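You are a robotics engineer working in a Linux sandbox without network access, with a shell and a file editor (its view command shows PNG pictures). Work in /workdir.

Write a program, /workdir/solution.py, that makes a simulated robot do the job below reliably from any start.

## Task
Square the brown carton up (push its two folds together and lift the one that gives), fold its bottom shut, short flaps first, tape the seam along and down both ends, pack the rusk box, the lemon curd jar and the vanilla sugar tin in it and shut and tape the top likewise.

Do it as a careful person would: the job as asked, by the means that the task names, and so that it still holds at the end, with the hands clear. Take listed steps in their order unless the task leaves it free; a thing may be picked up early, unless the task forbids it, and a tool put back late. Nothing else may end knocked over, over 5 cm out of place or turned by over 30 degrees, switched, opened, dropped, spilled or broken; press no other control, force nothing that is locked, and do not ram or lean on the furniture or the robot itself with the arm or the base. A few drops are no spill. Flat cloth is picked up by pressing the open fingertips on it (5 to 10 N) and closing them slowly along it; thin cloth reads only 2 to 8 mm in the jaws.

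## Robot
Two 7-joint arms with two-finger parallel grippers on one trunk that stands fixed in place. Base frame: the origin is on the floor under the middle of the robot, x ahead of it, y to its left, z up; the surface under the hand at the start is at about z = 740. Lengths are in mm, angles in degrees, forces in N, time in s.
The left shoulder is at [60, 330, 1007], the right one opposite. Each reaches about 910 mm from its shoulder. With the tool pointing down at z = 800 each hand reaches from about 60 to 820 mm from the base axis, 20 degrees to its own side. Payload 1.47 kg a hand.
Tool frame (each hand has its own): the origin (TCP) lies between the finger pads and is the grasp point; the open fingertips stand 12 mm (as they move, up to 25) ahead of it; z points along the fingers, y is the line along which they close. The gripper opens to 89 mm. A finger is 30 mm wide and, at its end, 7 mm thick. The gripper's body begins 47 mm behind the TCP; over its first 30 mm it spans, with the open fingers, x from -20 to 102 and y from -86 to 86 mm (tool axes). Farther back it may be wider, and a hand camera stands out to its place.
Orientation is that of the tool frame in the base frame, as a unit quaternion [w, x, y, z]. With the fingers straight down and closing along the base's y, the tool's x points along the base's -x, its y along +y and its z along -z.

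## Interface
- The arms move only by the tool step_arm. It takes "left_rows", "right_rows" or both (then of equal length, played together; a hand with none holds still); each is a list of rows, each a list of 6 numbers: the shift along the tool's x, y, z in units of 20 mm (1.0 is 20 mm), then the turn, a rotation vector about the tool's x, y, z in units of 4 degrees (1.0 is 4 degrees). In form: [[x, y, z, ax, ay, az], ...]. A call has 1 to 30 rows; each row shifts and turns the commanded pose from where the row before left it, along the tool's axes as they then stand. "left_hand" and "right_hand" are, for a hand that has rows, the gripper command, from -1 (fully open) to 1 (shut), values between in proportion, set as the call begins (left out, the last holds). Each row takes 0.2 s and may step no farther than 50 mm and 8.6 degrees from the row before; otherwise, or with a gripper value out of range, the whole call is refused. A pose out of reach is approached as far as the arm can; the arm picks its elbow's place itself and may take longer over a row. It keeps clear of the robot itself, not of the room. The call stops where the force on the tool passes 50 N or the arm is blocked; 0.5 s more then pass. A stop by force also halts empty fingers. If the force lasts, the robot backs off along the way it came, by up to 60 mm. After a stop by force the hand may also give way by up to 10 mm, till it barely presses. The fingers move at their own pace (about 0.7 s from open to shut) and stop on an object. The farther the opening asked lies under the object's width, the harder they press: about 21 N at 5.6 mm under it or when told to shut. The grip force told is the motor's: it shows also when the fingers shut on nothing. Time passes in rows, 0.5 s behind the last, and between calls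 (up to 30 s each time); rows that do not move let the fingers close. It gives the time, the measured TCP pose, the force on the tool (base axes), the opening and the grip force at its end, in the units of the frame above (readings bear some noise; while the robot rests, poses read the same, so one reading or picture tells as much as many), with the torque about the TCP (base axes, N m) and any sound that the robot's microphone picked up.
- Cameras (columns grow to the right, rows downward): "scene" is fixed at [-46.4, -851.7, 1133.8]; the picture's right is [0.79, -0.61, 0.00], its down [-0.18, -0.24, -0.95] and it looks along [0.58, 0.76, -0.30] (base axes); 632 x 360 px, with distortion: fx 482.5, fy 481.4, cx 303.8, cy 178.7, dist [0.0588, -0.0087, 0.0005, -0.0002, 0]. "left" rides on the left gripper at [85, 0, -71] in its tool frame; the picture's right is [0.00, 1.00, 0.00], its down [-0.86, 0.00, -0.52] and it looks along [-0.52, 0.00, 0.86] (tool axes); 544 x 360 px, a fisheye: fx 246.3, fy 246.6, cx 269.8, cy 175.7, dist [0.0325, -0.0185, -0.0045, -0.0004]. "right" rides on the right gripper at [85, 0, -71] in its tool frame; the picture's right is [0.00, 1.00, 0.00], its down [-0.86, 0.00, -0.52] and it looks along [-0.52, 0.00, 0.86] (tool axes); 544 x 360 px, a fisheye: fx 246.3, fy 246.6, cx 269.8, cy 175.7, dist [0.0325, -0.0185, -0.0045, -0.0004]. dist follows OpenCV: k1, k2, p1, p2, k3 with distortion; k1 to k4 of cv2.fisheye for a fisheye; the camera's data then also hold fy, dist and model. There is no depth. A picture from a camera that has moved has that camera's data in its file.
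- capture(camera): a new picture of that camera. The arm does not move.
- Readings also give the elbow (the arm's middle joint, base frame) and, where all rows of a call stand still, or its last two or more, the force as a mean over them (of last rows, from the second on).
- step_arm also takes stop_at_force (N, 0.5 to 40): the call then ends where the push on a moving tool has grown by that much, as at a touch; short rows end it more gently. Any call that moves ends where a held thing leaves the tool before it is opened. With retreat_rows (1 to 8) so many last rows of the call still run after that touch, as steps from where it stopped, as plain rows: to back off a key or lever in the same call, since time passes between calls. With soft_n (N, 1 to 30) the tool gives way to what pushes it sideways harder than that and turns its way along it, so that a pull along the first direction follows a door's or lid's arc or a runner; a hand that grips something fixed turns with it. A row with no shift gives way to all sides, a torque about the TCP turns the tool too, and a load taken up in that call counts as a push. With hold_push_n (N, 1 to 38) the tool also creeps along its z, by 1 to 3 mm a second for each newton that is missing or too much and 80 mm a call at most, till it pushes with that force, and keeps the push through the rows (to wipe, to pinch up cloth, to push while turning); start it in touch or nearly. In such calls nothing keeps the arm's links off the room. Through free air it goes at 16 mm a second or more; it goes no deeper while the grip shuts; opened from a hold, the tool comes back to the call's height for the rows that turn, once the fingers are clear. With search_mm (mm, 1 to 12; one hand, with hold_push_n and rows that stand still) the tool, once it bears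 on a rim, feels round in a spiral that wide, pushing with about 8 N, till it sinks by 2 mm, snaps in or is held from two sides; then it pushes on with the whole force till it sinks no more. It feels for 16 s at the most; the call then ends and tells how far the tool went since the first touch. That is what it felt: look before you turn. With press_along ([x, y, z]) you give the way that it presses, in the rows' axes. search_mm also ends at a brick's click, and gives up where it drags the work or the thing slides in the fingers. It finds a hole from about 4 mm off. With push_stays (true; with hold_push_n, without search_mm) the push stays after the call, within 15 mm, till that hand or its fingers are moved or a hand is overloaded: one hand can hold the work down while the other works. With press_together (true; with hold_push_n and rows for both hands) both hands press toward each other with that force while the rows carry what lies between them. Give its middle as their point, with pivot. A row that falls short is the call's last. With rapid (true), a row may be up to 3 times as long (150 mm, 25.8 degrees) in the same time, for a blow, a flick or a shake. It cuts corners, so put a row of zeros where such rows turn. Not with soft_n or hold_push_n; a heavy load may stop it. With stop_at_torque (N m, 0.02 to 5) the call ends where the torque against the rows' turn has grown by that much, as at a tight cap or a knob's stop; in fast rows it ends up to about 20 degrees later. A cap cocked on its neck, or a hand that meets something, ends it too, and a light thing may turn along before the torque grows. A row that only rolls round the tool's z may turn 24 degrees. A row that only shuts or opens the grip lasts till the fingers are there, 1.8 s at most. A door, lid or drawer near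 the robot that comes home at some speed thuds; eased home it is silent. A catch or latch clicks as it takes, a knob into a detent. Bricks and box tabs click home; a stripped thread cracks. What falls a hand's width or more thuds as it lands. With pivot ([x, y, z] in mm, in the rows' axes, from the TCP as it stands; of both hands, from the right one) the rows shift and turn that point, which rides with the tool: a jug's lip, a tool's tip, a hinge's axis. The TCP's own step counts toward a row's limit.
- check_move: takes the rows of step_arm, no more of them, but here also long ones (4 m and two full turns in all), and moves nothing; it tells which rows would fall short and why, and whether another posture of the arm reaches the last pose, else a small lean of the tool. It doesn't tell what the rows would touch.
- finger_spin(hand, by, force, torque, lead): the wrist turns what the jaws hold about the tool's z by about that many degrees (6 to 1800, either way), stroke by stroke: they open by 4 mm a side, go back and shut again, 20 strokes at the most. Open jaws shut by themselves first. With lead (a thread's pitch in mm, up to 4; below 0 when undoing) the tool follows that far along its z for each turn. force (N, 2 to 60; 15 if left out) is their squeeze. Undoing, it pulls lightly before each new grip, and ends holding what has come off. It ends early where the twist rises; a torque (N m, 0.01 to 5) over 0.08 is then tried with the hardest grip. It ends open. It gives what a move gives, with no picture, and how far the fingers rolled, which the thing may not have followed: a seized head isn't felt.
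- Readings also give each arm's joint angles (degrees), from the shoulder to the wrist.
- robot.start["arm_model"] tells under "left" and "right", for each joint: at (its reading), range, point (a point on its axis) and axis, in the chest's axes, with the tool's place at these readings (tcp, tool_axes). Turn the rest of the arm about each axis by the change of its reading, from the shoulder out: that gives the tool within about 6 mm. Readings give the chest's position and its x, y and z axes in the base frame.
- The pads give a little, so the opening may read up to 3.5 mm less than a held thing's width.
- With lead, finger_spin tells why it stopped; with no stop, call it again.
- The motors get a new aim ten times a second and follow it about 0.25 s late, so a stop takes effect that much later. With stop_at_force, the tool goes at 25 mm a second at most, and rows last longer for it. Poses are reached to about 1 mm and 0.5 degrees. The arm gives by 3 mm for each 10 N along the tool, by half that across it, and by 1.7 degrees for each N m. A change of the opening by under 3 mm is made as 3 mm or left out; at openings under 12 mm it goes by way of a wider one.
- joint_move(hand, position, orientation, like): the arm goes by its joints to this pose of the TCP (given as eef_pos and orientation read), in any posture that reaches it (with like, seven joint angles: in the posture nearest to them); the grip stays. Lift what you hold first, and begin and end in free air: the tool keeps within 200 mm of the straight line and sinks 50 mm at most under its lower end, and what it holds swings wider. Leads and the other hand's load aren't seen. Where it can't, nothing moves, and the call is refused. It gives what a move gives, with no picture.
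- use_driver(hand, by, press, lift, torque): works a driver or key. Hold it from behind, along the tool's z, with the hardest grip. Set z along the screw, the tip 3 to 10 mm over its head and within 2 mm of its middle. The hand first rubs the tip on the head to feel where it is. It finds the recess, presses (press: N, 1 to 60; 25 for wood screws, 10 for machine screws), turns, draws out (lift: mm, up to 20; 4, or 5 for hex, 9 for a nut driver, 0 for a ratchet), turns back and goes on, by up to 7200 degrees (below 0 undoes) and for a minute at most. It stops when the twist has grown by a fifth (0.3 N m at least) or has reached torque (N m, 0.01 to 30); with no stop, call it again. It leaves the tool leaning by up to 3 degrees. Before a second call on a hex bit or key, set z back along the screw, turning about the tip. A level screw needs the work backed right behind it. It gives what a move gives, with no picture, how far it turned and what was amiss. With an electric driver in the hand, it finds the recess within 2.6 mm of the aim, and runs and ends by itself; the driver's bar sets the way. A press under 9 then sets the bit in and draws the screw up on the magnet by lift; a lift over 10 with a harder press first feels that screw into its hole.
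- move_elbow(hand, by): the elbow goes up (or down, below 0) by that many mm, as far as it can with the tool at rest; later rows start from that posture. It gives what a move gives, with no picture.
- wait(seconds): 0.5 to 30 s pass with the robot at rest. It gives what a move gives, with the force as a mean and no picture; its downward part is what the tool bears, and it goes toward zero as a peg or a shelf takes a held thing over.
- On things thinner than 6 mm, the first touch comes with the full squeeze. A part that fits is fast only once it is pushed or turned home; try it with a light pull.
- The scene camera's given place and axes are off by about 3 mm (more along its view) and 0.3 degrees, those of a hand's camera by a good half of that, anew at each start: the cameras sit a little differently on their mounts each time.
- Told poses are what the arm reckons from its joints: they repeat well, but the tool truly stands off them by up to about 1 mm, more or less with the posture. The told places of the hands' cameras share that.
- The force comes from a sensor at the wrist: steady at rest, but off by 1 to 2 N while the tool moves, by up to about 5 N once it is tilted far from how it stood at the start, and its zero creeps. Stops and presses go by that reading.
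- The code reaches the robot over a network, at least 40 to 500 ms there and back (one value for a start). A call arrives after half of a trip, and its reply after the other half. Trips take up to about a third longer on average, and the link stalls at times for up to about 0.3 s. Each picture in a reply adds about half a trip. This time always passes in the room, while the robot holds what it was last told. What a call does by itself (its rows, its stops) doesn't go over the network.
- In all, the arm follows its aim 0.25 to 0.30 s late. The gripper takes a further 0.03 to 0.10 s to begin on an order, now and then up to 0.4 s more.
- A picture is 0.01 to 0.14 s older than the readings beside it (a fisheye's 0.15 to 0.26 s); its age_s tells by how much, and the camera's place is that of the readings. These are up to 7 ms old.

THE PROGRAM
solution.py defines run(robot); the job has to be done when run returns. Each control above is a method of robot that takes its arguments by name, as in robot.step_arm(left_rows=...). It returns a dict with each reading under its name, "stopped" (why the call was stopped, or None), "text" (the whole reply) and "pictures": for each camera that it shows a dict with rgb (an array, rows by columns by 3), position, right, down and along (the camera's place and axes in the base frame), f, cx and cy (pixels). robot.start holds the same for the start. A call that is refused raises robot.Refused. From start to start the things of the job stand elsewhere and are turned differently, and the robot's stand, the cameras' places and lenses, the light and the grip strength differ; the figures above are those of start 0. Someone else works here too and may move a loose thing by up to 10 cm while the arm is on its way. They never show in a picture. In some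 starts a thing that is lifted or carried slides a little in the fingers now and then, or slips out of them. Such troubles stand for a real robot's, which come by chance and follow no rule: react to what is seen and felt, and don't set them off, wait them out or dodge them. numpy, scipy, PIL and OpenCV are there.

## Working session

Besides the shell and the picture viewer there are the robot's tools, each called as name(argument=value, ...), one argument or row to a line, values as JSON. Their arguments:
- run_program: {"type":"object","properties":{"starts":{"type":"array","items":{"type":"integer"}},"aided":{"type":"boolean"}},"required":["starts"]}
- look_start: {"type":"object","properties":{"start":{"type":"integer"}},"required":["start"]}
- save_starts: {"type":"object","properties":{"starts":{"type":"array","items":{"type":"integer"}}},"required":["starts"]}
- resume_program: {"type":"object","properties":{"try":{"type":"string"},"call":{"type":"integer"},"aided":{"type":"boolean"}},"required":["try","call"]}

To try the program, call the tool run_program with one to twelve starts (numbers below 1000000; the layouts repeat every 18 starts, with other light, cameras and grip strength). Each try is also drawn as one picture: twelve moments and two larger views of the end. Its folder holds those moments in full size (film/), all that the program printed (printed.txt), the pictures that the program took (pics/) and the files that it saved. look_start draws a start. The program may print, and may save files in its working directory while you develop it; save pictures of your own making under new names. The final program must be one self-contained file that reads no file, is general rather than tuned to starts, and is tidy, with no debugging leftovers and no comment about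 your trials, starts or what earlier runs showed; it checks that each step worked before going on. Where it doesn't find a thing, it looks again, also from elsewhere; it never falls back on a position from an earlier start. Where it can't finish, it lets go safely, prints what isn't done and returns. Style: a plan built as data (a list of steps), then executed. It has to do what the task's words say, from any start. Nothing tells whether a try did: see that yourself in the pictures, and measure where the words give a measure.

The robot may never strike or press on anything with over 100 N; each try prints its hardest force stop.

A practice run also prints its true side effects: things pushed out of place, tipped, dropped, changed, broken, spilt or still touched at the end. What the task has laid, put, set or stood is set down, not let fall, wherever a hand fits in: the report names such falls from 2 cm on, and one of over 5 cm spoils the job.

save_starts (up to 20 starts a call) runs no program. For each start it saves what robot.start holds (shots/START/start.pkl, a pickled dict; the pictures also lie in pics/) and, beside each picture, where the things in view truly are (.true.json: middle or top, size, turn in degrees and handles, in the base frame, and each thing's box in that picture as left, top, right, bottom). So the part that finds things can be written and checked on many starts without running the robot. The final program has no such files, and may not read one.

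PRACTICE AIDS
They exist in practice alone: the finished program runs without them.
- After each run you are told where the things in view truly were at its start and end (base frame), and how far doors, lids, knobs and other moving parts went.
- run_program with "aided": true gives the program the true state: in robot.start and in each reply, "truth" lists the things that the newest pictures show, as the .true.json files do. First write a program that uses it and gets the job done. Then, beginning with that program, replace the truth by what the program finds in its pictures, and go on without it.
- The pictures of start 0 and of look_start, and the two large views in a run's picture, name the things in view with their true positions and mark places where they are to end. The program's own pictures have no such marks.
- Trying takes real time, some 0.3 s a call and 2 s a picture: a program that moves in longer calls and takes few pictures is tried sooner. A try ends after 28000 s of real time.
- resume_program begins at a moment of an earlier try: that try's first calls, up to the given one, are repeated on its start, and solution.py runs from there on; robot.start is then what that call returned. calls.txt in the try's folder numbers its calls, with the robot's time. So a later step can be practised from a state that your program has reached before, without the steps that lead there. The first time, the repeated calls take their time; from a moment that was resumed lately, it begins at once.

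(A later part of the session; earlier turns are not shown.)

```bash
cd /workdir; ls; wc -l src/*.py job.py; cat src/a_base.py src/b_rig.py
```

```text
__pycache__
arms.py
build.sh
cam.py
clear.py
conf.py
core.py
dev.py
devrig.py
dry.py
ed.py
job.py
keep
kin.py
lay.py
lg.sh
montage.py
pics
post.py
runs
shots
shots.py
solution.py
src
start0
sw.py
tapes.py
tmp
viz.py
vt.py
   147 src/a_base.py
   233 src/b_rig.py
   310 src/c_eyes.py
   711 src/d_job.py
    62 src/e_plan.py
  1463 job.py
  2926 total
"""Squares up a flat carton, shuts and tapes its bottom, packs it, shuts and tapes its top.

Lengths are in mm, angles in degrees, poses are 4 x 4 matrices in the base frame.
A carton frame has x (called u) along the seam to the robot's right, y (v) away from the robot, z up.
The gun frame lies in the roller's middle, x out of the nose, y to the tape roll, z out of the open side.
"""
import collections
import contextlib
import functools
import itertools
import re

import cv2
import numpy as np
from scipy import ndimage
from scipy.spatial.transform import Rotation

X, Y, Z = np.eye(3)
HANDS = ('left', 'right')
SIDE = {'left': -1, 'right': 1}
SHOULDER = {'left': np.array([60., 330., 1007.]), 'right': np.array([60., -330., 1007.])}
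WRIST, CAMERA = np.array([0., 0., -270.]), np.array([85., 0., -71.])
TABLE = 740.

HALF_U, HALF_V, CARD = 110., 75., 3.3
END, FACE = HALF_U + CARD, HALF_V + CARD
SHORT_HINGE, LONG_HINGE, FLAP = 45., 50., 76.
ON_FLAPS, ON_BOTTOM = LONG_HINGE + FLAP, LONG_HINGE + CARD

ROLLER, HUB_RADIUS, HANDLE_WIDTH, GUN_LEVEL = 12., 37., 22., TABLE + 29.5
HANDLE = np.array([-196., 33., 0.])
HUB, NOSE, HANDLE_END = np.array([-106., 58.5, 0.]), np.array([12., 0., -29.5]), -246.
FIRST_LEG, LAST_LEG, TAPE_WIDTH = 60., 70., 48.

BOARD = TABLE + 10
GOODS = {'rusk box': (115., 52., 40.), 'lemon curd jar': (52., 52., 45.), 'vanilla sugar tin': (56., 56., 40.)}


class Trouble(Exception):
    """A step did not come out as it should."""


class Dropped(Trouble):
    """What a hand held has left its fingers."""


def require(condition, complaint):
    if not condition:
        raise Trouble(complaint)


# ---------------------------------------------------------------- poses

inv = np.linalg.inv


def sin(degrees):
    return np.sin(np.radians(degrees))


def cos(degrees):
    return np.cos(np.radians(degrees))


def unit(v):
    return np.asarray(v, float) / np.linalg.norm(v)


def wrap(degrees, period=360.):
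    return (degrees + period / 2) % period - period / 2


def bearing(v):
    return float(np.degrees(np.arctan2(v[1], v[0])))


def toward(degrees):
    return np.array([cos(degrees), sin(degrees), 0.])


def shift(*d):
    T = np.eye(4)
    T[:3, 3] = d if len(d) == 3 else d[0]
    return T


def turn(axis, degrees):
    T = np.eye(4)
    T[:3, :3] = Rotation.from_rotvec(unit(axis) * np.radians(degrees)).as_matrix()
    return T


def frame(x, y, z, yaw):
    return shift(x, y, z) @ turn(Z, yaw)


def yaw_of(T):
    return bearing(T[:3, 0])


def at(T, *p):
    return np.asarray(p if len(p) == 3 else p[0], float) @ T[:3, :3].T + T[:3, 3]


def pose(p, z, x):
    z = unit(z)
    x = unit(x - z * (x @ z))
    T = shift(p)
    T[:3, :3] = np.column_stack([x, np.cross(z, x), z])
    return T


def downward(p, heading, lean=0., lean_to=0.):
    """A tool that points down, its x at the given heading, its body leaning to the bearing lean_to."""
    return shift(p) @ turn(toward(lean_to + 90), lean) @ pose(np.zeros(3), -Z, toward(heading))


def gap(A, B):
    angle = np.degrees(Rotation.from_matrix(A[:3, :3].T @ B[:3, :3]).magnitude())
    return np.linalg.norm(B[:3, 3] - A[:3, 3]), angle


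def between(A, B, s):
    T = shift(A[:3, 3] + s * (B[:3, 3] - A[:3, 3]))
    step = Rotation.from_matrix(A[:3, :3].T @ B[:3, :3]).as_rotvec()
    T[:3, :3] = A[:3, :3] @ Rotation.from_rotvec(s * step).as_matrix()
    return T


def raised(T, by):
    return shift(0, 0, by) @ T


def steps(a, b, size):
    """Values from just after a to b, no farther apart than size."""
    return np.linspace(a, b, int(np.ceil(abs(b - a) / size)) + 1)[1:]


def tip_length(width):
    return float(np.interp(width, [0, 20, 45, 67, 80, 89], [24.6, 25, 23.7, 20, 16, 12.4]))


def touching(T, point, where):
    """T moved so that the given point of the tool lies at where."""
    return shift(np.asarray(where, float) - at(T, point)) @ T


# ---------------------------------------------------------------- the robot

HAND_BALLS = np.array([[0, 0, 0, 30], [0, 45, -45, 40], [0, -45, -45, 40], [5, 0, -90, 55], [-45, 0, -100, 28],
                       [90, 0, -82, 28], [0, 0, -150, 52], [0, 0, -210, 52], [0, 0, -275, 70]], float)


REST_JOINTS = np.array([22., -20., 4., 127., 2., 73., 25.])


def resting(hand, height=1030.):
    return downward([400, -500 * SIDE[hand], height], 0)


def strain(hand, T):
    """How far a pose lies beyond what the arm reaches with ease; below zero within that."""
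    reach = at(T, WRIST) - SHOULDER[hand]
    twist = abs(wrap(yaw_of(T) - bearing(reach)))
    return max(np.linalg.norm(reach) - 690, 270 - np.linalg.norm(reach), 3 * (twist - 148))


def in_reach(hand, T, most=700.):
    """T, drawn in towards the shoulder at its height if the arm would have to stretch for it."""
    reach = at(T, WRIST) - SHOULDER[hand]
    spare = np.sqrt(max(most ** 2 - reach[2] ** 2, 0)) - np.linalg.norm(reach[:2])
    return shift(unit(reach * [1, 1, 0]) * min(spare, 0)) @ T


class Rig:
    """Moves the hands along poses and keeps track of what they were last told."""

    def __init__(self, robot):
        self.robot = robot
        self.reading = robot.start
        self.aim = {hand: self.tool(hand) for hand in HANDS}
        self.holds = {}

    def tool(self, hand):
        w, x, y, z = self.reading[hand + '_orientation']
        T = shift(self.reading[hand + '_eef_pos'])
        T[:3, :3] = Rotation.from_quat([x, y, z, w]).as_matrix()
        return T

    def force(self, hand):
        return np.array(self.reading[hand + '_force'])

    def torque(self, hand):
        return np.array(self.reading[hand + '_ft_torque'])

    def width(self, hand):
        return self.reading[hand + '_width']

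    def joints(self, hand):
        return np.array(self.reading[hand + '_joint angles'])

    def picture(self, camera):
        self.reading = self.robot.wait(seconds=0.5)
        return self.robot.capture(camera=camera)['pictures'][camera]

    def call(self, **arguments):
        self.reading = self.robot.step_arm(**arguments)

    @staticmethod
    def rows(start, path):
        rows = []
        for T in path:
            step, start = inv(start) @ T, T
            spin = Rotation.from_matrix(step[:3, :3]).as_rotvec(degrees=True)
            rows.append([float(n) for n in (*(step[:3, 3] / 20), *(spin / 4))])
        return rows

    def play(self, paths, grips, **options):
        """Runs the paths, a pose a row. Tells whether they ended early at a touch."""
        count, done, restarts = len(next(iter(paths.values()))), 0, 0
        while done < count:
            arguments = dict(options)
            for hand, path in paths.items():
                arguments[hand + '_rows'] = self.rows(self.aim[hand], path[done:done + 30])
                if hand in grips:
                    arguments[hand + '_hand'] = float(np.clip(1 - grips[hand] / 44.4, -1, 1))
            self.call(**arguments)
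            before = dict(self.aim)
            self.aim.update({hand: path[done:done + 30][-1] for hand, path in paths.items()})
            why = self.reading['stopped']
            for hand, width in list(self.holds.items()):
                if self.width(hand) < width - 3.5:
                    del self.holds[hand]
                    self.settle(*HANDS)
                    raise Dropped(f'the {hand} hand lost what it held')
            if why:
                self.aim = {hand: self.tool(hand) for hand in HANDS}
                if 'left the tool' in why and restarts < 8:
                    restarts += 1
                    done = self.rejoin(paths, done, why)
                    continue
                if 'stop_at_force' in options and 'left the tool' not in why:
                    return True
                raise Trouble(why)
            for hand in paths:
                way, angle = gap(self.aim[hand], self.tool(hand))
                if (way > 6 + 0.015 * gap(before[hand], self.aim[hand])[0] + 0.8 * np.linalg.norm(self.force(hand))
                        or angle > 3 + 3 * np.linalg.norm(self.torque(hand))):
                    self.settle(*paths)
                    raise Trouble(f'the {hand} hand fell short by {way:.0f} mm and {angle:.0f} degrees')
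            done += 30
        return False

    def rejoin(self, paths, done, why):
        """The row to go on from after a call ended because the fingers came free of something."""
        count = len(next(iter(paths.values())))
        told = re.search(r'row (\d+)', why)
        row = min(done + (int(told.group(1)) if told else 30), count - 1)

        def distance(k):
            return sum(way + 3 * angle for way, angle in (gap(self.aim[h], paths[h][k]) for h in paths))
        return min(range(max(done, row - 4), row + 1), key=distance)

    def paths(self, goals, speed, swing):
        """Rows that take the hands through their poses in step, by at most speed mm and swing degrees each."""
        ways = {hand: [self.aim[hand]] + (goal if isinstance(goal, list) else [goal]) for hand, goal in goals.items()}
        longest = max(len(way) for way in ways.values())
        paths = {hand: [] for hand in ways}
        for way in ways.values():
            way += [way[-1]] * (longest - len(way))
        for k in range(longest - 1):
            gaps = [gap(way[k], way[k + 1]) for way in ways.values()]
            count = max(1, int(np.ceil(max(max(d / speed, a / swing) for d, a in gaps) - 1e-6)))
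            for hand, way in ways.items():
                paths[hand] += [between(way[k], way[k + 1], (i + 1) / count) for i in range(count)]
        return paths

    def move(self, left=None, right=None, speed=35., swing=7., rest=0, grips=None, **options):
        """Moves each hand to a pose or through a list of poses, and lets it stand for rest rows."""
        paths = self.paths({hand: goal for hand, goal in zip(HANDS, (left, right)) if goal is not None}, speed, swing)
        return self.play({hand: path + path[-1:] * rest for hand, path in paths.items()}, grips or {}, **options)

    def grip(self, **widths):
        self.move(**{hand: self.aim[hand] for hand in widths}, grips=widths)

    def take(self, hand, width, opening, name):
        self.grip(**{hand: opening})
        if abs(self.width(hand) - width) > 4:
            self.release(hand, min(88, max(width, self.width(hand)) + 15))
            raise Trouble(f'the fingers missed the {name}')
        self.holds[hand] = self.width(hand)

    def release(self, hand, width):
        self.holds.pop(hand, None)
        self.call(**{hand + '_rows': [[0.] * 6], hand + '_hand': 1 - width / 44.4})
        self.settle(hand)

    def settle(self, *hands):
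        """Takes hands that touch nothing as being where they were told to be."""
        for hand in hands:
            self.aim[hand] = self.tool(hand)

    def route(self, hand, goal, height, detour):
        """Poses that lead up and, at the given height, across to above the goal, sparing the wrist's last joint.

        The hand does its turning that far out to its own side."""
        def split(T):
            axis = np.cross(-Z, T[:3, 2])
            tilt = axis / (np.linalg.norm(axis) + 1e-9) * np.arccos(np.clip(-T[2, 2], -1, 1))
            heading = bearing(Rotation.from_rotvec(-tilt).apply(T[:3, 0]))
            outward = bearing(at(T, 0, 0, -200) - SHOULDER[hand])
            return tilt, outward, wrap(heading - outward)

        start = self.aim[hand]
        (tilt0, out0, twist0), (tilt1, out1, twist1) = split(start), split(goal)
        read = -SIDE[hand] * self.joints(hand)[6]
        twist0 = read + wrap(twist0 - read)
        p0, p1 = (np.array([*T[:2, 3], max(T[2, 3], height)]) for T in (start, goal))
        poses = [shift(p0 - start[:3, 3]) @ start]
        for s in np.linspace(0, 1, 7)[0 if detour else 1:]:
            heading = out0 + twist0 + s * (wrap(out1 - out0) + twist1 - twist0)
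            T = downward(p0 + s * (p1 - p0) - SIDE[hand] * detour * Y, heading)
            T[:3, :3] = Rotation.from_rotvec(tilt0 + s * (tilt1 - tilt0)).as_matrix() @ T[:3, :3]
            poses.append(T)
        poses += [shift(p1 - goal[:3, 3]) @ goal] * bool(detour)
        return [in_reach(hand, T) for T in poses]

    def room(self, paths):
        """The distance between the two hands at each row of the paths."""
        count = len(next(iter(paths.values())))
        left, right = (np.array([at(T, HAND_BALLS[:, :3]) for T in paths.get(hand, [self.aim[hand]] * count)])
                       for hand in HANDS)
        apart = np.linalg.norm(left[:, :, None] - right[:, None], axis=-1)
        return (apart - HAND_BALLS[:, 3] - HAND_BALLS[:, 3:]).min((1, 2))

    def tuck_elbow(self, hand, most=18.):
        """Lifts an elbow that has drifted to one side."""
        along = unit(at(self.tool(hand), WRIST) - SHOULDER[hand])
        up = unit(Z - along * along[2])
        elbow = np.array(self.reading[hand + '_elbow']) - SHOULDER[hand]
        if hand not in self.holds and along[2] < 0.9 and abs(bearing([elbow @ up, elbow @ np.cross(up, along)])) > most:
            self.reading = self.robot.move_elbow(hand=hand, by=250)

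    def untangle(self, hand):
        """Gives an arm its usual posture back once its shoulder or wrist has wound round."""
        joints, goal = self.joints(hand), resting(hand, 1120)
        if hand not in self.holds and (joints[5] < -20 or (abs(joints[::2]) > [115, 115, 170, 170]).any()):
            with contextlib.suppress(Trouble):
                self.cross({hand: goal}, 1030, {}, 45)
            x, y, z, w = Rotation.from_matrix(goal[:3, :3]).as_quat().tolist()
            like = REST_JOINTS * (-SIDE[hand]) ** np.arange(1, 8)
            self.reading = self.robot.joint_move(hand=hand, position=goal[:3, 3].tolist(), orientation=[w, x, y, z], like=like.tolist())
            self.settle(hand)

    def cross(self, goals, height, grips, speed):
        """Takes the hands to above their goals, each round the other."""
        options = [self.paths({hand: self.route(hand, goal, height, detour) for hand, goal in goals.items()}, speed, 8.4)
                   for detour in (0, 60, 120, 180)]
        paths = min(options, key=lambda option: (np.maximum(15 - self.room(option), 0) ** 2).sum() // 100)
        at_ends = self.room({hand: [self.aim[hand], goal] for hand, goal in goals.items()}).min()
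        require(self.room(paths).min() > min(5, at_ends - 8), "the hands are in each other's way")
        self.play(paths, grips)

    def travel(self, height, left=None, right=None, grips=None, speed=45.):
        """Takes the hands through free air at that height, and gently down from there."""
        goals = {hand: goal for hand, goal in zip(HANDS, (left, right)) if goal is not None}
        for hand in goals:
            self.untangle(hand)
        self.cross(goals, height, grips or {}, speed)
        for hand in goals:
            self.tuck_elbow(hand)
        if any(gap(self.aim[hand], goal)[0] > 0.5 for hand, goal in goals.items()):
            self.approach(**goals)
        self.settle(*goals)

    def approach(self, **goals):
        """Moves to where nothing should be met, slowly enough to stop if something is."""
        require(not self.move(**goals, speed=10, stop_at_force=9), 'a hand met something on its way')
```

```bash
cd /workdir; sed -n 1,360p src/d_job.py
```

```text
# ---------------------------------------------------------------- the job

WORK_YAW = -97.
SHUT_TIP = np.array([[a * x, b * y, z] for x, y, z in ((15, 6, 24.6), (8, 12.5, 17))
                     for a in (1, -1) for b in (1, -1)])
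CARRY_GRIP = pose(HANDLE, [sin(47), 0, -cos(47)], X)
SET_ROWS = 10
WALL_PUSH, SEAM_PUSH = 7., 10.
ASIDE = turn(Y, -28)

# the roller's way round the holding hand to the carton's left end: u, height, tilt and v
CROSSING = ((150, 30, 10, 72), (-50, 30, 10, 72), (-END - ROLLER - 30, 20, 12, 20))

# how far the carton reaches from its frame: near, far, low and high
EXTENT = {'squared': (-ON_FLAPS, ON_FLAPS, -FACE, FACE), 'on its side': (-ON_FLAPS, ON_BOTTOM, -FACE, FACE),
          'shut': (-FACE, FACE, -ON_FLAPS, ON_BOTTOM)}

# where each good stands in the carton: u, v, the height of the floor, the tool's heading and its lean to that side
PLACES = {'rusk box': (0, 4, -LONG_HINGE, 90, -13), 'lemon curd jar': (71, -11, -SHORT_HINGE, 147, 17),
          'vanilla sugar tin': (-71, -11, -SHORT_HINGE, 33, 17)}


def on_flap(tool, hinge, outward, angle, radius, off=0., inside=False):
    """The shut fingertips, turned like tool, on a flap that is folded in by angle; in the carton's frame."""
    along = Z * cos(angle) - outward * sin(angle)
    normal = (outward * cos(angle) + Z * sin(angle)) * (-1 if inside else 1)
    tip = np.array([0, 0, tip_length(0)])
    depth = -(((SHUT_TIP - tip) @ tool[:3, :3].T) @ normal).min()
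    return touching(tool, tip, hinge + radius * along + normal * (depth + off + (0 if inside else CARD)))


def fingertips_on(tool, point):
    """The hand, turned like tool, with the lowest part of its shut fingertips at the point."""
    heights = SHUT_TIP @ tool[2, :3]
    return touching(tool, SHUT_TIP[heights < heights.min() + 0.5].mean(0), point)


class Job:
    def __init__(self, robot):
        self.rig = Rig(robot)
        self.eyes = Eyes(self.rig)
        self.flat = self.box = self.spot = self.hold = None
        self.gun = self.gun_home = self.in_hand = self.as_taken = None
        self.opened, self.parked, self.folded, self.spread = 0, False, False, False
        self.goods, self.packed, self.moved = {}, set(), set()

    # ---- looking round

    def survey(self):
        eyes = self.eyes
        self.rig.travel(1030, **{hand: eyes.over(eyes.STATIONS[hand][0]) for hand in HANDS})
        for name in GOODS:
            self.goods[name] = found(eyes.search(['left'], [WARES[name]], BOARD, 0), name).pose
        self.withdraw('left')
        self.flat = found(eyes.search(['right'], [CARTON['flat']], TABLE, -92), 'flat carton').pose
        self.gun = found(eyes.search(['right'], [GUN[1]], GUN_LEVEL, 0), 'tape gun').pose
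        x = float(np.clip(self.flat[0, 3] - 80, 425, 440))
        y = self.clear_of_goods(x, WORK_YAW, END + 125, -170.)
        self.spot = frame(x, y, TABLE, WORK_YAW + np.interp(y, [-300, -230], [-5, 0]))

    def clear_of_goods(self, x, yaw, distance, most):
        """The y, at most the given one, of a carton's middle that has all goods that far off its left."""
        u = toward(yaw)
        return min([most] + [(T[:2, 3] @ u[:2] + distance - x * u[0]) / u[1] for T in self.goods.values()])

    def withdraw(self, *hands):
        goals = {hand: resting(hand) for hand in hands}
        if any(max(gap(goal, self.rig.aim[hand])) > 10 for hand, goal in goals.items()):
            self.rig.travel(1030, **goals)

    def see_carton(self, guess, *states):
        eyes, options = self.eyes, [CARTON[state] for state in states]
        fit = eyes.follow('right', options, guess, yaw_of(guess) + 90)
        if not fit and 'held shut' not in states:
            fit = eyes.search(['right'], [option._replace(swing=90) for option in options], guess[2, 3], yaw_of(guess))
            fit = fit and eyes.follow('right', options, fit.pose, yaw_of(fit.pose) + 90)
        require(fit, f'the carton is not seen {" or ".join(states)}')
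        return fit

    def find_box(self, *states):
        rig = self.rig
        left = rig.aim['left']
        beside = at(inv(self.box), left[:3, 3])[0] + 260
        if beside > 0 and 'held shut' not in states:
            rig.move(left=shift(-beside * self.box[:3, 0] + max(0, 920 - left[2, 3]) * Z) @ left)
        fit = self.see_carton(self.box, *states)
        self.box = fit.pose
        return fit

    def place_box(self, *states):
        """Finds the upright carton, and takes it back to its spot if it has strayed."""
        fit = self.find_box(*states)
        goal = raised(self.spot, self.box[2, 3] - TABLE)
        way, angle = gap(self.box, goal)
        if way > 28 or angle > 6:
            corners = box_corners(-FACE, FACE, TABLE - goal[2, 3], ON_FLAPS)
            self.carry(goal, corners, (0, 29), {'left': (49, -40), 'right': (38, -40)})
            self.box = goal
            fit = self.find_box(*states)
        return fit

    def room_by_box(self, tool):
        """How far a hand at that pose keeps off the upright carton."""
        if self.box is None:
            return np.inf
        balls = at(inv(self.box) @ tool, HAND_BALLS[:, :3])
        beyond = np.maximum(abs(balls) - [END, FACE + 60 * self.spread, ON_FLAPS], 0)
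        return (np.linalg.norm(beyond, axis=1) - HAND_BALLS[:, 3]).min()

    def awkward(self, tool):
        """The cost of a pose for the right hand: for straining the arm and for coming near the carton."""
        return max(-10, strain('right', tool)) + 2 * max(0, 5 - self.room_by_box(tool))

    def feel(self, hand, place, direction, offset, wanted, free, give=0.6):
        """The offset along direction, a way in the carton's frame, at which the hand at place bears with that force.

        Hand and carton are expected to yield by give mm for each newton."""
        direction, missing = self.box[:3, :3] @ direction, 0.
        for _ in range(12):
            self.rig.move(**{hand: shift(offset * direction) @ place}, speed=3, rest=2)
            before, missing = missing, wanted + (self.rig.force(hand) - free) @ direction
            if abs(missing) < 0.15 * wanted:
                return offset
            give /= 2 if before * missing < 0 else 1
            offset += float(np.clip(missing, -4, 4)) * give
        raise Trouble(f'the {hand} hand does not find the carton')

    # ---- the tape gun

    def find_gun(self):
        """Tells which side of the gun is up."""
        eyes, options = self.eyes, list(GUN.values())

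        def follow(guess):
            height = 300 if self.box is None or self.parked else 360
            return eyes.follow('right', options, guess, float(np.clip(wrap(yaw_of(guess), 180), -30, 30)), height)
        fit = None if self.gun is None else follow(self.gun)
        if not fit:
            fit = found(eyes.search(['right'], options, GUN_LEVEL, 0), 'tape gun')
            fit = follow(fit.pose) or fit
        self.gun = fit.pose
        return next(side for side in GUN if GUN[side].name == fit.name)

    def take_handle(self, side, spots, headings, goals):
        """Takes the lying gun from above, at the handiest of these spots along its handle.

        Tells the hand's pose in the gun's frame, and which of the goals for that frame suits it best."""
        rig = self.rig
        grips = [downward([x, side * HANDLE[1], 0], heading, lean) for lean in (0, 14) for heading in headings for x in spots]
        grip, goal = min(itertools.product(grips, goals),
                         key=lambda pair: max(self.awkward(self.gun @ pair[0]), strain('right', pair[1] @ pair[0])))
        rig.travel(900 if self.box is None else 1030, right=raised(self.gun @ grip, 60), grips={'right': 50})
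        seen = self.eyes.look('right').find(GUN[side], self.gun, 12, 5)
        require(seen.score > 0.22, 'the tape gun is no longer where it was')
        rig.approach(right=seen.pose @ grip)
        rig.take('right', HANDLE_WIDTH, 0, 'handle of the tape gun')
        return grip, goal

    def leave_handle(self):
        self.rig.release('right', 45)
        self.rig.move(right=raised(self.rig.aim['right'], 70))

    def drag_gun(self, side, by_way_of, goal):
        grip, _ = self.take_handle(side, (-204, -230, -255), [0], [goal])
        self.rig.move(right=[raised(T @ grip, 1) for T in (by_way_of, goal)], speed=15, swing=3)
        self.gun = goal
        self.leave_handle()

    def pull_gun(self, side):
        """Draws the gun to the right by a press on its top: clear of the carton or, from its edge, on to its plate."""
        rig = self.rig
        way = -90 if side else yaw_of(self.gun) - 90
        top = at(self.gun, HUB[0] - 10, side * (HUB[1] - 10), 28 if side else 78)
        away = shift(110 * toward(way))
        tool = min((fingertips_on(downward(np.zeros(3), way, 25, lean_to), top) for lean_to in (way, -140, -170)),
                   key=lambda T: max(self.awkward(T), self.awkward(away @ T)))
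        rig.travel(1030, right=raised(tool, 20), grips={'right': 0})
        require(rig.move(right=raised(tool, GUN_LEVEL - top[2]), speed=2, stop_at_force=4), 'the hand does not meet the tape gun')
        pressed = raised(rig.aim['right'], -7)
        rig.move(right=[pressed, away @ pressed, raised(away @ pressed, 30)], speed=8)
        self.gun = away @ self.gun

    def lay_gun_anew(self, side):
        """Lifts the gun by the end of its handle till it hangs, and lays it in its parking place, open side up."""
        rig = self.rig
        over = np.eye(4) if side > 0 else shift(2 * HANDLE_END, 0, 0) @ turn(Z, 180)
        grip, goal = self.take_handle(side, [HANDLE_END], (0, 180), [self.parking(yaw) @ over for yaw in (5, 15, 25)])
        laid, self.gun = goal @ inv(over), None
        tool = inv(laid) @ goal @ grip

        def rising(angle):
            """The hand while the gun stands on its nose at that angle."""
            end = at(shift(NOSE) @ turn(Y, angle) @ shift(-NOSE), tool[:3, 3]) + np.interp(angle, [45, 84], [0, 10]) * Z
            return laid @ shift(end) @ turn(Y, np.interp(angle, [8, 48], [0, -48])) @ downward(np.zeros(3), yaw_of(tool))
        hanging = TABLE + 330
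        rig.move(right=raised(rig.aim['right'], hanging - GUN_LEVEL), speed=10)
        rig.travel(hanging, right=raised(rising(0), hanging - GUN_LEVEL), speed=25)
        rig.move(right=[raised(rising(84), 25), *[rising(angle) for angle in steps(90, 6, 6)]], speed=14, swing=5)
        rig.move(right=rising(0), speed=3, stop_at_force=6)
        self.gun = laid
        self.leave_handle()

    def parking(self, yaw=5.):
        return frame(735, at(self.gun_home, HUB)[1] - 25, GUN_LEVEL, yaw) @ shift(-HUB)

    def park_gun(self):
        """Brings the gun to its parking place from wherever and however it lies."""
        if self.gun is None and self.box is not None:
            with contextlib.suppress(Trouble):
                self.find_box('ajar', 'shut', 'shorts in', 'open')
        for _ in range(6):
            if self.parked:
                return
            side = self.find_gun()
            if self.box is None:
                self.gun_home = self.gun
            if side == 0 or self.room_by_box(self.gun @ downward([HANDLE_END, side * HANDLE[1], 0], 0)) < 5:
                self.pull_gun(side)
            elif abs(yaw_of(self.gun)) > 65 or side < 0 and self.gun[0, 3] > 650:
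                self.lay_gun_anew(side)
            else:
                self.drag_gun(side, shift(10, -20, 0) @ self.gun, self.parking() @ shift(0, (1 - side) * HUB[1], 0))
                self.parked = side > 0
        require(self.parked, 'the tape gun does not come to lie right')

    def return_gun(self):
        require(self.find_gun() > 0, 'the tape gun lies upturned')
        room = at(inv(self.box) @ self.gun_home, HUB)[0] - END - 70
        home = shift(0, np.clip(room, -35, 0), 0) @ self.gun_home
        self.drag_gun(1, shift(60, -20, 0) @ home, home)

    def pick_gun(self):
        rig = self.rig
        side, self.parked = self.find_gun(), False
        require(side > 0 and gap(self.gun, self.parking())[0] < 40, 'the tape gun is not at hand')
        grip = self.gun @ CARRY_GRIP
        rig.travel(880, right=raised(grip, 14), grips={'right': 44})
        require(rig.move(right=raised(grip, -9), speed=2, stop_at_force=4), 'the hand does not meet the tape gun')
        rig.take('right', HANDLE_WIDTH, 0, 'handle of the tape gun')
        self.in_hand = inv(self.gun) @ rig.tool('right')
        self.as_taken = self.in_hand, self.see_hub()
        rig.move(right=self.gun_swing()[0], speed=8)
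        rig.move(right=self.gun_swing(), speed=24, swing=5)

    def see_hub(self):
        """Where the hub of the held gun lies from the fingers, along the gun's axes."""
        view, gun = self.eyes.look('right'), self.rig.tool('right') @ inv(CARRY_GRIP)
        return at(inv(gun), view.red_disc(HUB_RADIUS, gun[:3, 2]))

    def gun_sits_well(self):
        """Allows for how far the gun has slid in the fingers, and tells whether that is little enough to tape with it."""
        in_hand, hub = self.as_taken
        slide = (self.see_hub() - hub) * [1, 0, 1]
        self.in_hand = shift(-slide) @ in_hand
        return np.linalg.norm(slide) < 12

    def put_gun_down(self):
        rig = self.rig
        with contextlib.suppress(Trouble):
            self.gun_sits_well()
        self.gun, u = self.parking(), at(inv(self.box) @ rig.aim['right'] @ inv(self.in_hand), 0, 0, 0)[0]
        way = self.gun_swing() + [self.roller(*stop) for stop in CROSSING if stop[0] > u - 30]
        nearest = int(np.argmin([gap(T, rig.aim['right'])[0] for T in way]))
        rig.move(right=[in_reach('right', T) for T in way[nearest::-1]], speed=22, swing=5)
        rig.move(right=raised(self.gun, -10) @ self.in_hand, speed=4, stop_at_force=5)
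        self.leave_handle()
        self.in_hand, self.parked = None, True

    def gun_swing(self):
        """The hand's way from the lying gun to above the carton's end. The gun rears up with its nose near the table."""
        first = raised(self.gun, 30)
        last = self.roller(255, first[2, 3] - self.box[2, 3] - ON_BOTTOM, 10, 210) @ inv(self.in_hand)
        return [between(first, last, s) @ self.in_hand for s in np.linspace(0, 1, 7)] + [self.roller(240, 35, 10, 150)]

    # ---- squaring up

    def slide_flat(self):
        rig = self.rig
        goal = frame(450, self.clear_of_goods(450, -90, HALF_U + 150, min(-130., self.flat[1, 3] - 15)), TABLE, -90)

        def hands(carton, height):
            return {hand: carton @ touching(downward(np.zeros(3), 90, lean, 180), [0, 0, tip_length(0)], [u, 0, height])
                    for hand, u, lean in (('left', -60, 20), ('right', 205, 0))}
        for _ in range(3):
            fit = self.see_carton(self.flat, 'flat', *['half open'] * (self.opened > 0))
            self.flat, self.opened = fit.pose, fit.figures.get('angle', 0)
            way, angle = gap(self.flat, goal)
            if self.opened > 10 or way < 18 and angle < 6:
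                return
            rig.travel(880, **hands(self.flat, 30), grips={'left': 0, 'right': 0})
            rig.move(**hands(self.flat, 2), speed=6, rest=1)
            aside = shift(0, -25, 0)
            stations = [hands(T, 2) for T in (aside @ self.flat, aside @ goal, goal)]
            rig.move(**{hand: [s[hand] for s in stations] for hand in HANDS}, speed=10, swing=2)
            rig.move(**hands(goal, 60), speed=15)
            rig.move(left=shift(0, 130, 100) @ rig.aim['left'])
            self.flat = goal
        raise Trouble('the flat carton does not slide to where there is room')

    def square_up(self):
        rig, C = self.rig, self.flat
        tip = tip_length(60)

        def stop(u, lean, z=None):
            z = 30 * sin(lean) - 0.7 + 0.2 * (lean - 4) if z is None else z
            return C @ shift(u, 0, z) @ turn(Y, -lean) @ pose([-15, 0, tip], -Z, -X)

        def prop(angle, push=1.5):
            return stop(-HALF_U + 40 * cos(angle) - CARD * sin(angle) + push, max(10, angle - 63),
                        CARD + 40 * sin(angle) + CARD * cos(angle))

        def lifter(u, z, overhang):
            return C @ shift(u, 0, z) @ turn(Y, -overhang) @ pose([15, 0, tip - 10], -Z, -X)

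        def presser(angle, lean, inward=0., down=0.):
            u, z = HALF_U + 1.5 + 2 * HALF_V * cos(angle), CARD + 2.5 + 2 * HALF_V * sin(angle)
            return C @ shift(u - inward, 0, z - down) @ turn(Y, lean) @ pose([0, 0, tip], -Z, -X)

        def fold(angle):
            return HALF_U + 2 * HALF_V * cos(angle) + CARD * sin(angle), CARD + 2 + 2 * HALF_V * sin(angle)

        def backing(angle, push=0.):
            return stop(-HALF_U + push - CARD * sin(angle), np.interp(angle, [55, 76], [4, 14]))

        def opening(angle):
            share = np.interp(angle, [9, 16, 32], [1, 0.55, 0.1])
            u, z = fold(angle)
            return backing(angle, 25 * share), lifter(u - 16 * share, z, np.interp(angle, [10, 40], [12, 0]))

        def overfolding(angle):
            push = np.interp(angle, [32, 60, 68, 77, 90, 100, 130], [4, 2, 2.5, 6, 8, 7, 3])
            way = np.interp(angle, [60, 77], [angle / 2, 90])
            return presser(angle, np.interp(angle, [30, 62, 82, 100], [60, 50, 15, 0]), push * cos(way), push * sin(way))

        def both(pairs, **how):
            rig.move([pair[0] for pair in pairs], [pair[1] for pair in pairs], **how)

        def push_open():
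            rig.travel(860, raised(stop(-118, 4), 3), lifter(268, 11, 12), grips={'left': 60, 'right': 60}, speed=30)
            rig.move(left=stop(-116, 4), speed=2)
            both([opening(2)], speed=2.5, rest=1)
            require(rig.force('right')[1] < -10, 'the folds of the carton are not between the hands')
            both([opening(a) for a in steps(2, 16, 1.8)], speed=2.5)
            both([opening(a) for a in steps(16, 34, 3.6)], speed=10, rest=2)
            if np.linalg.norm(rig.force('right')) > 9:
                both([opening(a) for a in steps(34, 2, 4)] + [(stop(-118, 4), lifter(268, 11, 12))], speed=8)
                raise Trouble('the carton did not open')
            self.opened = 33
            both([opening(a) for a in steps(34, 76, 6)], speed=10, rest=SET_ROWS)
            both([(backing(a, 1), lifter(*fold(a), 0)) for a in steps(76, 14, 5)], speed=10)
            both([(backing(14, -2), lifter(285, 50, 0)), (backing(14, -2), lifter(280, 130, 0))], speed=20)

        if self.opened > 10:
            rig.travel(950, backing(14, -8), presser(self.opened + 12, 20), grips={'left': 60, 'right': 60}, speed=30)
        else:
            push_open()
        above = self.opened + 12
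        both([(backing(14), presser(above, 20))], speed=20)
        rig.move(right=[presser(a, np.interp(a, [14, 45], [35, 20])) for a in steps(above, 14, 5)], speed=12)
        both([(backing(14, 2.5), overfolding(14))], speed=6, swing=5)
```

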